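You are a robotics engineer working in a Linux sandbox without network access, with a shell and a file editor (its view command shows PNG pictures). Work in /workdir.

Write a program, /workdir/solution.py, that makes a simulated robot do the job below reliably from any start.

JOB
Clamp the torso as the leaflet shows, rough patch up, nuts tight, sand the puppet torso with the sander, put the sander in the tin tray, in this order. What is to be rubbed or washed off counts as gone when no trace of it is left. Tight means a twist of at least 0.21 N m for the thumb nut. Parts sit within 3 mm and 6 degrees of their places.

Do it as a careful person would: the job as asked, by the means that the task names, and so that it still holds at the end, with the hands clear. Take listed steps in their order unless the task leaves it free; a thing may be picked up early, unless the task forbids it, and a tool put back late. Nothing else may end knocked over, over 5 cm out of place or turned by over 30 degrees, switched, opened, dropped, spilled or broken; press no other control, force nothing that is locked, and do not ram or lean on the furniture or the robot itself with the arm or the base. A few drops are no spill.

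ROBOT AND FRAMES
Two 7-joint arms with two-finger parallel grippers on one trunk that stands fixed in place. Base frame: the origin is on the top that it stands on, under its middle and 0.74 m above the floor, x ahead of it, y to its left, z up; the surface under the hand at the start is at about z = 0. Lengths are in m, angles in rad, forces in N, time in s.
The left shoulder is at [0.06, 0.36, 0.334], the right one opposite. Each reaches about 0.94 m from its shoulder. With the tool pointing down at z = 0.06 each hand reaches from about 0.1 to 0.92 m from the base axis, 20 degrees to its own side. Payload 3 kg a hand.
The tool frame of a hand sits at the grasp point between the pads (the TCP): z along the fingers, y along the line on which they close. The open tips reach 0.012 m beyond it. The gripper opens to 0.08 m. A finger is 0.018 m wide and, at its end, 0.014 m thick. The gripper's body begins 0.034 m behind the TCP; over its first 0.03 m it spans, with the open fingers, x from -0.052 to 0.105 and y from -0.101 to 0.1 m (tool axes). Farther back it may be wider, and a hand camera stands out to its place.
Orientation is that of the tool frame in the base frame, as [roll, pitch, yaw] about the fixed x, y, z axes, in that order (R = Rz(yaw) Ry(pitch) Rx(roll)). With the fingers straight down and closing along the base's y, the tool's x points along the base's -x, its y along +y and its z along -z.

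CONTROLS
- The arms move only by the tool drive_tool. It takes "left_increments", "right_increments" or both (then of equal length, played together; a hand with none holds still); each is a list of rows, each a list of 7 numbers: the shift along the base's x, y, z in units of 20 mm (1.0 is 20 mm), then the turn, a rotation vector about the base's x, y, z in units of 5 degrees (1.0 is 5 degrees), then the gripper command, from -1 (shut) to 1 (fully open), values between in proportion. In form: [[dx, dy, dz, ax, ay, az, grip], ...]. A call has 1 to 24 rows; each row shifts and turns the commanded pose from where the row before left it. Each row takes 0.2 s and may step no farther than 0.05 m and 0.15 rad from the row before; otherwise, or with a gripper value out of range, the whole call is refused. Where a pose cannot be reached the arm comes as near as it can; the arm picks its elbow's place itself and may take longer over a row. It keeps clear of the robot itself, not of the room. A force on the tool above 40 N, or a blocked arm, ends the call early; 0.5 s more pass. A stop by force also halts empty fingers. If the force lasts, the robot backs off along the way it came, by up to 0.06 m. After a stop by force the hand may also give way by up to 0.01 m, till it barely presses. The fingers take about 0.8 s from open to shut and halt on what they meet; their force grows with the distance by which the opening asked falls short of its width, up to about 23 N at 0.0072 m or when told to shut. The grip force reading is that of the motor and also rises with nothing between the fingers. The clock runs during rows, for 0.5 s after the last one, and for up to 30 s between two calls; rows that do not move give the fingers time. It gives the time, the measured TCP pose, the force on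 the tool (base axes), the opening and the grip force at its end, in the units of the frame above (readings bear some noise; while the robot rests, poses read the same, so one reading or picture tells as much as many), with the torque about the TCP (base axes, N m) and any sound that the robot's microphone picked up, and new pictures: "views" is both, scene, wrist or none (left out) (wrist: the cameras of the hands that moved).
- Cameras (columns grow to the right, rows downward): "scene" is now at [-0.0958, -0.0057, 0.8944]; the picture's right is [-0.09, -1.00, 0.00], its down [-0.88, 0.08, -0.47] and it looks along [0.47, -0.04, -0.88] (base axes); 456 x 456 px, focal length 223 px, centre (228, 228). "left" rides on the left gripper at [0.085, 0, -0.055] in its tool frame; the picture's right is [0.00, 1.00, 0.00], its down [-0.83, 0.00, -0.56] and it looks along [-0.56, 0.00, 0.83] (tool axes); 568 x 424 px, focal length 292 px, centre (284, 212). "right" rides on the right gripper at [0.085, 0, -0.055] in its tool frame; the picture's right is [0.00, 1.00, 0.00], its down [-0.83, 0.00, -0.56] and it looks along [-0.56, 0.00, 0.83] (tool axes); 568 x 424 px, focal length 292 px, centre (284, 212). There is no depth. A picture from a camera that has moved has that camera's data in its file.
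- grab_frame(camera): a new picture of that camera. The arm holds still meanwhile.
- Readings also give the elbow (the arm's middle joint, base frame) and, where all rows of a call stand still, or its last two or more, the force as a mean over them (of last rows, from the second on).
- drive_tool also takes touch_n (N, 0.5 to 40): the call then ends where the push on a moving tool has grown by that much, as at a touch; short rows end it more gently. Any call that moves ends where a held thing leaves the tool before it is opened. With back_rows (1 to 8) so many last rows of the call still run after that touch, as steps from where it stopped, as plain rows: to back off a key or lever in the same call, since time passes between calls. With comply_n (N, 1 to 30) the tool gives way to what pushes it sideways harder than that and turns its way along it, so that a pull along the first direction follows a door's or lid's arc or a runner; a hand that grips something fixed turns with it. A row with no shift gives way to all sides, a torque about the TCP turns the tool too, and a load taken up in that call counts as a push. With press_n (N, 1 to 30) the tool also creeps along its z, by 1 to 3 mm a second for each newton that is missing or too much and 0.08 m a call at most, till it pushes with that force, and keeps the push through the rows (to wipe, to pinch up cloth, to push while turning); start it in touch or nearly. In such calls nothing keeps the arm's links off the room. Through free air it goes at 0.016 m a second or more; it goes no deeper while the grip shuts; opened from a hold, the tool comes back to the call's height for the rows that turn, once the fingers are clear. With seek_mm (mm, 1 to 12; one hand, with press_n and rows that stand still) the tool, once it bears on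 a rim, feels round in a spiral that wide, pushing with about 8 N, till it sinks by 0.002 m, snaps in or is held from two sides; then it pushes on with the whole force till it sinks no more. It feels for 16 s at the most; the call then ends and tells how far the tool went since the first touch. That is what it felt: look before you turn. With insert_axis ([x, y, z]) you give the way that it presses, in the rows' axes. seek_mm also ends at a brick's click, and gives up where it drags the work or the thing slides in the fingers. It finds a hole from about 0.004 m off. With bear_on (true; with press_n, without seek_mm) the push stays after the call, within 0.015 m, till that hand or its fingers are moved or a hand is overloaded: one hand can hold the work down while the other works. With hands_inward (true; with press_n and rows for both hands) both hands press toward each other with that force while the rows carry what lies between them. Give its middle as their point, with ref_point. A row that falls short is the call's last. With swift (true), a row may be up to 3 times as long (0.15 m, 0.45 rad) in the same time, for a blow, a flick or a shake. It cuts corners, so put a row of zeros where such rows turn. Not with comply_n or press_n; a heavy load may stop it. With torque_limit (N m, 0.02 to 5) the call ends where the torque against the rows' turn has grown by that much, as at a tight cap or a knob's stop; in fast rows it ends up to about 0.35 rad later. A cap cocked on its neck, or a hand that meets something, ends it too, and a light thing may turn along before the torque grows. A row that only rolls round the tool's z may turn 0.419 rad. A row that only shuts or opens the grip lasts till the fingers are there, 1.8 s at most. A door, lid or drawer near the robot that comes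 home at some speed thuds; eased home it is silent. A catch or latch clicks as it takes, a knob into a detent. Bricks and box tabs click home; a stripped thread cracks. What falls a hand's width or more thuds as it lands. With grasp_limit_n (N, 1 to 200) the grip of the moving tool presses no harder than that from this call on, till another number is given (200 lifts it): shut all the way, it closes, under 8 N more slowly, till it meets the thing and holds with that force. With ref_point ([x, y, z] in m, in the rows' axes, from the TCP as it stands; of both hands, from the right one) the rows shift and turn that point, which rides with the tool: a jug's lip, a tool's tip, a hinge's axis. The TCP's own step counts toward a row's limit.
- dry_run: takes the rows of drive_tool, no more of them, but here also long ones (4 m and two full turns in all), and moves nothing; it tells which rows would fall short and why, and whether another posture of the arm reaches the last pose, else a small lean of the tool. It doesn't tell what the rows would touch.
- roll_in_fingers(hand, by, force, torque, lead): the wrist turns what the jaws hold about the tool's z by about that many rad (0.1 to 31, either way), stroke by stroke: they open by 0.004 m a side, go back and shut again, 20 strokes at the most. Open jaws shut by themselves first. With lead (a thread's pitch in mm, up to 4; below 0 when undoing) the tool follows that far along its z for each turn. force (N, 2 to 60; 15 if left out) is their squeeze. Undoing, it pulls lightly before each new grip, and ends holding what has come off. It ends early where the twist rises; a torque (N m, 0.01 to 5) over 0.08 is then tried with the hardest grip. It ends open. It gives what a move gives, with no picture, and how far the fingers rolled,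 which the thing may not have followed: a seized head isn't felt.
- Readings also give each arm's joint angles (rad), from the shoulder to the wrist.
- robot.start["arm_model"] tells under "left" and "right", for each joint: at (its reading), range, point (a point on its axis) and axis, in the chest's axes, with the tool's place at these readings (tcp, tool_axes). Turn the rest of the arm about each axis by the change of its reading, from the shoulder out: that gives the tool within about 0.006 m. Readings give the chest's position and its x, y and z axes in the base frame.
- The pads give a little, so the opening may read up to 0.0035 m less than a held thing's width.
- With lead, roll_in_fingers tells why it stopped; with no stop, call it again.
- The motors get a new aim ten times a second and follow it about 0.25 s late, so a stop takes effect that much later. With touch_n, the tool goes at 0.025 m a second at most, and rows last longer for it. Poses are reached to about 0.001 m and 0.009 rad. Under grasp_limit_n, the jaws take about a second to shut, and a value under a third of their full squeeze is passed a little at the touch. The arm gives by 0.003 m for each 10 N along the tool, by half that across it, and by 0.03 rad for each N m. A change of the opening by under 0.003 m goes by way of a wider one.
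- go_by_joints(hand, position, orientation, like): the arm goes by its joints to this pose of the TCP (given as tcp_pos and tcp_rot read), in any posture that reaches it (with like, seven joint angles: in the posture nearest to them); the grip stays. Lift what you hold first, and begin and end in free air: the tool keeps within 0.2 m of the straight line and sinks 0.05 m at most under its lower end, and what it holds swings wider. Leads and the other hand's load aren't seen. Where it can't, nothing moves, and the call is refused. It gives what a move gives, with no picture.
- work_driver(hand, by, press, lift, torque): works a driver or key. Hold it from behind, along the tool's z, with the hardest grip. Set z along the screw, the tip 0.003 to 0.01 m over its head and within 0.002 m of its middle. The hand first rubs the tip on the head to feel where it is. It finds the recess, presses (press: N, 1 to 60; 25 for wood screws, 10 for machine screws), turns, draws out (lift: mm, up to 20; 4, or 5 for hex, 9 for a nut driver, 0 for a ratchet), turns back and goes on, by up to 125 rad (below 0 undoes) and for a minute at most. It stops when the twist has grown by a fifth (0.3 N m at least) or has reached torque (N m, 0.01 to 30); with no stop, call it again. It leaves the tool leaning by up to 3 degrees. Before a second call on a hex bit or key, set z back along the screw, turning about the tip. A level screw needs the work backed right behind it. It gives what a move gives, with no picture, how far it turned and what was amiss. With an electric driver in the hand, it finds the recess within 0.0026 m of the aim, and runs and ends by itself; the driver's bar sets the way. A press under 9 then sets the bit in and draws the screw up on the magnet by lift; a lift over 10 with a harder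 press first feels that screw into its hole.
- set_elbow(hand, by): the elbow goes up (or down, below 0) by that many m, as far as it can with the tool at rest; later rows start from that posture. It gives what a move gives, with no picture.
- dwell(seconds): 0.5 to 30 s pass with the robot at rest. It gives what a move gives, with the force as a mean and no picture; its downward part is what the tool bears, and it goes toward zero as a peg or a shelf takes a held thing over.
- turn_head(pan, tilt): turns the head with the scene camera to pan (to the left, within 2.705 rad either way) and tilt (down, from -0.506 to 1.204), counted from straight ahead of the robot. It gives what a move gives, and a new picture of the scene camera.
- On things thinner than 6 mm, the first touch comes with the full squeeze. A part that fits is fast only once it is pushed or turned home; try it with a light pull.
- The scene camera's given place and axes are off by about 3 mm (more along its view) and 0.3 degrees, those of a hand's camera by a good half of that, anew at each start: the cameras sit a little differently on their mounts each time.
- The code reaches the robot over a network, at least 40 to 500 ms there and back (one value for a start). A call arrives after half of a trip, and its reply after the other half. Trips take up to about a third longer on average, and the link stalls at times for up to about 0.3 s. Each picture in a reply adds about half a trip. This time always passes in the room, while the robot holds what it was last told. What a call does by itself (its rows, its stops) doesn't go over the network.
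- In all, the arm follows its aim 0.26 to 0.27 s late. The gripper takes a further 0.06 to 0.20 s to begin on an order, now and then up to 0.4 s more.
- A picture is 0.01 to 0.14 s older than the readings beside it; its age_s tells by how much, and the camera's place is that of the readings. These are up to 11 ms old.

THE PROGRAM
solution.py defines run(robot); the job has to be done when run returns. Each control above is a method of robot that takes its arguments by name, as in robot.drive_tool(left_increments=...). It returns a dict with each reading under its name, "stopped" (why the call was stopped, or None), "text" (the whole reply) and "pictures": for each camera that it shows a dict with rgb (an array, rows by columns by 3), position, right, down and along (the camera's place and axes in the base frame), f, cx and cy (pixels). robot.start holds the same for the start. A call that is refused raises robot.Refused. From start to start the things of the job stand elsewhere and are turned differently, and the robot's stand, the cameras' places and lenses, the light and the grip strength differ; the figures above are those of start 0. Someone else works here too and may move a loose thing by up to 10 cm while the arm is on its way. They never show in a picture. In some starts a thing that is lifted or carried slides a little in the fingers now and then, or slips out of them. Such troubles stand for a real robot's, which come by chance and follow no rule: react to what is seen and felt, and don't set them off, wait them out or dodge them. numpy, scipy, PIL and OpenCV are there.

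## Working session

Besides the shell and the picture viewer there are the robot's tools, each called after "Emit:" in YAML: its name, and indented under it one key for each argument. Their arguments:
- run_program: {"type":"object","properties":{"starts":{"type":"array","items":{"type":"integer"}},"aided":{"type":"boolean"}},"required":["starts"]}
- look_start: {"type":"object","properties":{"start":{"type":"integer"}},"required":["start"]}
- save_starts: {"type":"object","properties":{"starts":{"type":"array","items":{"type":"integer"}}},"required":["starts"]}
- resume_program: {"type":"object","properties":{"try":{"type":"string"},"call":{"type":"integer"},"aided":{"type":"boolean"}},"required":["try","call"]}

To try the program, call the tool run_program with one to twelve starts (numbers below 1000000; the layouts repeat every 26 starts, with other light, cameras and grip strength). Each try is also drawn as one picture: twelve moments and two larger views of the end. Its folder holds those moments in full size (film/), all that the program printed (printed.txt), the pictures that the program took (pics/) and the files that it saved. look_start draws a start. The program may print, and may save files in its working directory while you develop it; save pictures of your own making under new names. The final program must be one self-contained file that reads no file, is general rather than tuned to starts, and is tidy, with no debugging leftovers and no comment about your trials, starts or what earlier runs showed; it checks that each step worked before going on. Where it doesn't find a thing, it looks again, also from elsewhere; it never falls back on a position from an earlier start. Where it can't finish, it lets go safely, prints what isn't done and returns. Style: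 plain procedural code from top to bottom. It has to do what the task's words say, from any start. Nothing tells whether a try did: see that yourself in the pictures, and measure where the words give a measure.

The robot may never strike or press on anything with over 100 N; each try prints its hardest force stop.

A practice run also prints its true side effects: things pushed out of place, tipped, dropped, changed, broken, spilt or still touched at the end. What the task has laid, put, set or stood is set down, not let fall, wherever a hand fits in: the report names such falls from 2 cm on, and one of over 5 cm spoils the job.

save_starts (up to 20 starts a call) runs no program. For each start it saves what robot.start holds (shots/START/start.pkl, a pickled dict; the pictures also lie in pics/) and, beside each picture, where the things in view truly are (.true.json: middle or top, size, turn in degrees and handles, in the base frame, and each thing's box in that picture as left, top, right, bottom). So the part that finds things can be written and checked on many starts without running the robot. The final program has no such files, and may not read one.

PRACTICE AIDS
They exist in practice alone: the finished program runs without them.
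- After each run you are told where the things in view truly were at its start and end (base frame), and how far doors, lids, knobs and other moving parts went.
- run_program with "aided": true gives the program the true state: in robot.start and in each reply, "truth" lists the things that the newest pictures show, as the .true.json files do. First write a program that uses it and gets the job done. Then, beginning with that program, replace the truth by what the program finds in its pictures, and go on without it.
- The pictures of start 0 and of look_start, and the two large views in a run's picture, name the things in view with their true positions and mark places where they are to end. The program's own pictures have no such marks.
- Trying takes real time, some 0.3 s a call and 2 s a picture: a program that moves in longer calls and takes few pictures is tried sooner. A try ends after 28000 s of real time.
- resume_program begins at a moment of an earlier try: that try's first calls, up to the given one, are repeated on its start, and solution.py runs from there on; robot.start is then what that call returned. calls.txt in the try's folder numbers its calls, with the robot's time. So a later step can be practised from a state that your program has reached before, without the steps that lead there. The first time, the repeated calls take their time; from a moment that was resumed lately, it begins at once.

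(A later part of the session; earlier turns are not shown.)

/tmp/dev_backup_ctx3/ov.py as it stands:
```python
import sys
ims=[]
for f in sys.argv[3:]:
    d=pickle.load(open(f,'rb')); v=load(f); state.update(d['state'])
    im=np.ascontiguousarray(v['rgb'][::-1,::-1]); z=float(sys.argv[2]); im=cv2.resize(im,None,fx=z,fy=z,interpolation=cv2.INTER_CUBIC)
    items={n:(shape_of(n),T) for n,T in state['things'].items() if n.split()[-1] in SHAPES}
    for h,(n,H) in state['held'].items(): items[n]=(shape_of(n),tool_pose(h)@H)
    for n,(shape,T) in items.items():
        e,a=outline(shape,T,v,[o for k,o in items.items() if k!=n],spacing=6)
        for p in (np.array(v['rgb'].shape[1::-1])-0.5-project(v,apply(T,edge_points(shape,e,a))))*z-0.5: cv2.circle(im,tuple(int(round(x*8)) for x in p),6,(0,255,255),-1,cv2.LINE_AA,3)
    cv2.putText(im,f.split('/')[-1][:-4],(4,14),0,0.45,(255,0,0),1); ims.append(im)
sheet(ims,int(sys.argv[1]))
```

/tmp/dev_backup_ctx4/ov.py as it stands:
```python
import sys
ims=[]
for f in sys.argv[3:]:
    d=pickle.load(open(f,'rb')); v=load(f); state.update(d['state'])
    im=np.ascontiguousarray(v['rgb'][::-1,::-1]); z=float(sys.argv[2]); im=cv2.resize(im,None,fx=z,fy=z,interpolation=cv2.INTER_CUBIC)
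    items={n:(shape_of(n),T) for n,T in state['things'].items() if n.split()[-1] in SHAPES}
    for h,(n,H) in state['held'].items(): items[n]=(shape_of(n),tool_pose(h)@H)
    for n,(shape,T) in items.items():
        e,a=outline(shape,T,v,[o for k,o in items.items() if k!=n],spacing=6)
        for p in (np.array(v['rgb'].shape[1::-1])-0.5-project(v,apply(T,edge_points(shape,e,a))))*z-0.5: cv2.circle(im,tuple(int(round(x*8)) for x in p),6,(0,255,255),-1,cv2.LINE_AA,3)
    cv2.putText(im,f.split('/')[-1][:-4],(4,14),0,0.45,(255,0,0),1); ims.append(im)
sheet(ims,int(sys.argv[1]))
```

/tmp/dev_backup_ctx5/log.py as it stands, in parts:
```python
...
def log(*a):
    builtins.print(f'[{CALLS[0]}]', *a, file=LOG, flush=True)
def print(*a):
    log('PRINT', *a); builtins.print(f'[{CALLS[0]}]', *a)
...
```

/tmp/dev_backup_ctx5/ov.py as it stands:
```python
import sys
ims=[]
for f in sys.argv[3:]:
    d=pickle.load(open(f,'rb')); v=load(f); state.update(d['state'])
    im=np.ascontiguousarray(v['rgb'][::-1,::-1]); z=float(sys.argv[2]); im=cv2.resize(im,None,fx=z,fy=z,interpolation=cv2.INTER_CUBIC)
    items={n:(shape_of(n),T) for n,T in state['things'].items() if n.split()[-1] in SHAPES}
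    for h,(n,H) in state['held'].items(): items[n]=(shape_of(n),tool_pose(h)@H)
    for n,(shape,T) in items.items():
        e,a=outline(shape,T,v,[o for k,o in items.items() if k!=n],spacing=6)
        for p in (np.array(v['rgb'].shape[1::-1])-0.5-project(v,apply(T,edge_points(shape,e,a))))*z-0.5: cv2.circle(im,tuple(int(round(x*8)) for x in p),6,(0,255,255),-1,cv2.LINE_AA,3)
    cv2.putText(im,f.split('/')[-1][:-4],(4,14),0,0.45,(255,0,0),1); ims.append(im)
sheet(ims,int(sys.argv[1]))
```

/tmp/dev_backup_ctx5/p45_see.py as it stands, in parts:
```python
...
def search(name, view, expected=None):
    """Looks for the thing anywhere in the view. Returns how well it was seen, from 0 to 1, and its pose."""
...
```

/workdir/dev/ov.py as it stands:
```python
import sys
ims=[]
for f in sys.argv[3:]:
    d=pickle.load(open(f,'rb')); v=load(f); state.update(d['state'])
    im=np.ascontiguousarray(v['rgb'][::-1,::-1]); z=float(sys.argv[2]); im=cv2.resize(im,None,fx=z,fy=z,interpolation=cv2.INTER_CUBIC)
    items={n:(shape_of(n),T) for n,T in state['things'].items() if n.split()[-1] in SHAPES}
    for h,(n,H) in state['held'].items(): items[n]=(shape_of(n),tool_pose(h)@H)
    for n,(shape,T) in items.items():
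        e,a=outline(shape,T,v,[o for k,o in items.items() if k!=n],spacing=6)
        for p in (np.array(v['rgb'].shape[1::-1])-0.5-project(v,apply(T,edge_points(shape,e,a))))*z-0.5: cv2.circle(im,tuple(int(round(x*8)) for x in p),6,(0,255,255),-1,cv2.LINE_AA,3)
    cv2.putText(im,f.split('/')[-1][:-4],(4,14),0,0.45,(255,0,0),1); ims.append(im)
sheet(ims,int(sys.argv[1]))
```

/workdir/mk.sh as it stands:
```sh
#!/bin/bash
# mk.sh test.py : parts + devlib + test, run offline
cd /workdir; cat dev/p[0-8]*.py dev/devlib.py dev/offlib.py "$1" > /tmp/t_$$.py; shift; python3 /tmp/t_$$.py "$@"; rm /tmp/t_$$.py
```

View /workdir/v/a.png

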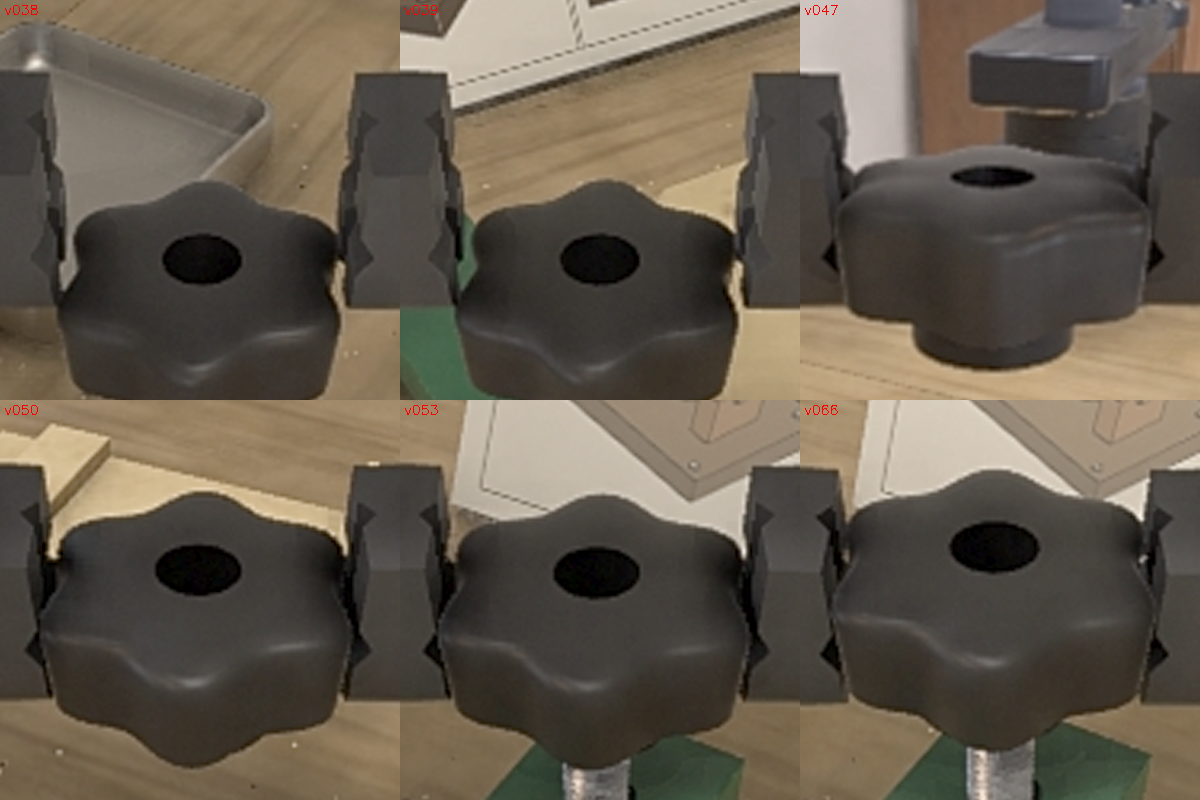

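```bash
cd /workdir; python3 - <<'EOF'
import re,glob,numpy as np
for f in sorted(glob.glob('runs/0[345]*/log.txt')):
    out=[]
    for l in open(f):
        m=re.search(r'^\[(\d+)\] load (.*?) (True|False) (\d+) (\S+) moved \[(.*?)\] r\[(.*?)\](?: err \[(.*?)\])?',l)
        if m:
            d=np.array(m[6].split(),float); r=np.array(m[7].split(),float); e=np.array((m[8] or '0').split(),float)
            if np.linalg.norm(d)>3 or np.linalg.norm(r)>5 or m[3]=='False' or np.linalg.norm(e)>3: out.append(f'  {m[1]} {m[2]} {m[3]} {m[5]} {d} {r} err {e}')
    if out: print(f, len(out)); print('\n'.join(out[:4]))
EOF
grep -l "slipped" runs/*/log.txt runs/*/printed.txt | cut -d/ -f2 | sort -u | tr '\n' ' '; sed -n '34,50p' runs/050_start14/log.txt | cut -c1-200;  sed -n '774,800p' runs/050_start16/log.txt | cut -c1-200
```

```text
runs/040_start12/log.txt 2
  99 torso True 0.68 [ 1.2 -0.2  0.9] [-5.5  0.3 -6.6] err [-0.6  1.2 -0.2]
  598 sander True 1.0 [ 0.7 -0.5 -4.5] [-1.5 -1.1 -0.5] err [ 0.4 -0.5  1. ]
runs/040_start2/log.txt 2
  106 torso True 0.96 [-3.4  1.8  0.8] [0.3 2.4 0.7] err [-0.3  0.8  0.5]
  479 sander True 1.0 [13.2 -1.8 -3.4] [-0.6 -3.3 -2.8] err [0.8 1.2 0.9]
runs/040_start7/log.txt 1
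  109 torso True 0.89 [ 3.3 -0.8 -0.6] [9.1 0.2 6.8] err [ 0.7 -1.2 -0.1]
runs/050_start13/log.txt 2
  524 sander True 1.0 [-3.5 -0.4  0.3] [ 0.2  1.9 -0.2] err [-1.1 -2.3 -0.3]
  560 sander True 1.0 [ 3.5  0.2 -0.5] [-0.3 -1.7 -0.1] err [0.4 0.3 0.3]
runs/050_start15/log.txt 4
  501 sander True 1.0 [-3.7  0.3 -2.7] [-0.  -1.3  0.5] err [-0.6 -0.6  0.3]
  524 sander True 1.0 [-2.7 -1.3 -1.5] [-0.5  2.5 -0.8] err [-2. -1.  1.]
  536 sander True 1.0 [ 1.6  1.1 -2. ] [-2.6 -5.5 -2. ] err [-1.5  1.5  2.2]
  544 sander True 1.0 [ 0.9 -1.4  2.1] [2.3 4.3 2. ] err [-0.2 -0.3 -0.2]
runs/050_start17/log.txt 2
  447 sander True 1.0 [-0.9 -1.8 -2.5] [ 2.2 -2.6  1.5] err [ 2.4 -1.8  2.2]
  451 sander True 1.0 [3.6 2.2 2. ] [-2.8  1.8 -2.2] err [ 1.1 -1.  -0.2]
runs/050_start18/log.txt 16
  113 torso True 0.87 [-3.1 -0.8  0.6] [-0.   3.5 -0.1] err [-0.6  1.5  0.5]
  176 first nut True 0 [0. 0. 0.] [-0.  0. -0.] err [-0.3  0.3 13.1]
  180 first nut True 0 [0. 0. 0.] [-0.  0. -0.] err [ 0.4  0.6 13.2]
  183 first nut True 0 [0. 0. 0.] [-0.  0. -0.] err [ 0.2 -0.2 11.8]
runs/050_start19/log.txt 2
  121 bar True 1.0 [-6.2 -0.6  1.9] [0.2 0.6 0.4] err [-1.8  1.   3.6]
  517 sander True 1.0 [ 3.2 -0.6 -0.1] [-0.2 -2.3 -0.5] err [-1.2 -1.   0.2]
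runs/050_start21/log.txt 2
  124 bar True 1.0 [2.6 0.2 1.6] [ 0.4 13.4  0.5] err [  1.7   0.5 -12.6]
  508 sander True 1.0 [-0.3  0.2  0.3] [0.3 0.4 0.1] err [ 0.6  2.9 -0.5]
runs/050_start22/log.txt 2
  513 sander True 1.0 [-3.1  1.  -0.9] [-0.1  0.8 -0. ] err [2.3 1.6 1. ]
  525 sander True 1.0 [-1.   0.9 -1.6] [-2.2 -3.5 -1.6] err [-1.3  1.8  2.3]
runs/050_start23/log.txt 5
  76 torso True 0.95 [ 1.2 -1.8 -0. ] [-13.9  -1.4  -1.3] err [-1.4 -0.9 -0.8]
  568 sander True 0.94 [-0.5  0.5 -0.3] [0.4 0.1 0.2] err [-3.7  0.4  0.4]
  587 sander True 0.97 [ 0.1 -0.2  0.3] [ 0.1  0.  -0.1] err [-3.   1.9 -0.1]
  595 sander True 0.97 [-0.3 -0.1 -0.2] [ 0.  -0.1  0. ] err [-2.9  2.2  0.4]
runs/050_start24/log.txt 10
  92 torso True 0.97 [4.7 0.  0.1] [10.1 -0.2  3.1] err [-0.  -1.6  0.1]
  452 sander True 1.0 [10.4 -0.7  1.1] [ 2.1 -2.  -2.8] err [ 0.5  0.6 -0.3]
  481 sander True 1.0 [ 0.  -0.7 -0.2] [-0.5  1.2 -0.2] err [ 2. -3.  0.]
  484 sander True 0.93 [-0.6 -0.1 -0.1] [ 0.   0.1 -0. ] err [ 1.6 -3.4 -0. ]
028_start5 035_start3 035_start4 040_start7 040_start9 050_start14 050_start16 050_start18 [44]   drive r  [115.5 127.2 155.8] F [0.5 0.5 1.2] gap 13.9  
[49] v009 right
[49] search cradle 0.44 [ 72.2 129.7   0. ] r[ 0.   0.  49.9] 
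[53] v010 right
[62] v011 left
[66] v012 left
[69] v013 left
[73] v014 left
[79] v015 left
[85] v016 left
[91] v017 left
[99] v018 left
[99] PRINT Setback in "put the cradle on the studs": not found: cradle
[105] v019 left
[105] search cradle 0.53 [ 65.6 142.4   0. ] r[  -0.    -0.  -130.6] 
[108] v020 left
[112] v021 left
[745] PRINT Setback in "put the sander in the tray": the sander slipped out of the fingers
[746]   drive l  [305.2  84.3 145.9] F [-0.9  0.1  0.2] gap 14.1  
[751] v111 left
[751] search sander 0.66 [322.5 147.9   0. ] r[  0.    0.  140.7] 
[754] v112 left
[754] search sander 0.63 [325.6 135.2   0. ] r[  0.   0. -38.] 
[758] v113 left
[762] v114 left
[762] search sander 0.54 [322.7 148.1   0. ] r[  0.    0.  136.9] 
[765] v115 left
[765] search sander 0.47 [328.6 147.3   0. ] r[  0.    0.  142.3] 
[765] best_grasp sander n=2 cost inf left
[765] best_grasp sander n=2500 cost 1.0 right
[773]   drive r  [311.4 137.8 148.5] F [ 0.1 -0.8 -0.3] gap 60.6  
[775] v116 right
[775] search sander 0.54 [329.4 137.5   0. ] r[  0.   0. -38.] err [ 6.4 -4.5 -5.2] yaw -38/-38.0 tilt 0/91
[775] best_grasp sander n=2 cost inf left
[775] best_grasp sander n=2500 cost 1.0 left
[786]   drive l  [349.7 155.5 148.9] F [-0.3  0.  -0.3] gap 59.8  
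[788] v117 left
[788] search sander 0.49 [307.4 129.1   0. ] r[  0.    0.  141.2] err [-15.6 -12.9  -5.3] yaw 141/-38.0 tilt 0/91
[792] v118 left
[792] search sander 0.53 [329.9 138.2   0. ] r[  0.    0.  141.3] 
[795] v119 left
[795] search sander 0.62 [325.5 135.6   0. ] r[  0.   0. -38.] 
[799] v120 left
[803] v121 left
```

```bash
cd /workdir; ./mk.sh dev/ov.py 2 1.15 runs/050_start14/v009.pkl runs/050_start14/v019.pkl runs/050_start16/v116.pkl runs/050_start16/v117.pkl; for r in 035_start3 035_start4 040_start7 040_start9; do echo == $r; grep -A6 "slipped out" runs/$r/log.txt | grep "PRINT\|search" | cut -c1-170; done
```

```text
== 035_start3
[83] PRINT Setback in "lay the torso in the cradle": the torso slipped out of the fingers
[212] PRINT Setback in "put the bar over the torso": the bar slipped out of the fingers
[222] search bar 0.98 [  98.8 -204.9    0. ] r[  -0.    -0.  -142.6] 
== 035_start4
[141] PRINT Setback in "lay the torso in the cradle": the torso slipped out of the fingers
[148] search torso 0.94 [ 617.5 -322.    22.7] r[  4.1  -1.7 129.1] 
[191] PRINT Setback in "lay the torso in the cradle": the torso slipped out of the fingers
[193] PRINT Not done: lay the torso in the cradle; put the bar over the torso; start the first nut; run the first nut down; start the second nut; run the second nut down;
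== 040_start7
[129] PRINT Setback in "lay the torso in the cradle": the torso slipped out of the fingers
[134] search torso 0.96 [223.3  98.2  23.3] r[ 1.7 -2.2 88.3] 
== 040_start9
[36] PRINT Setback in "put the cradle on the studs": the cradle slipped out of the fingers
[41] search cradle 1.0 [380.3 131.7   0. ] r[  -0.    -0.  -138.1] 
```

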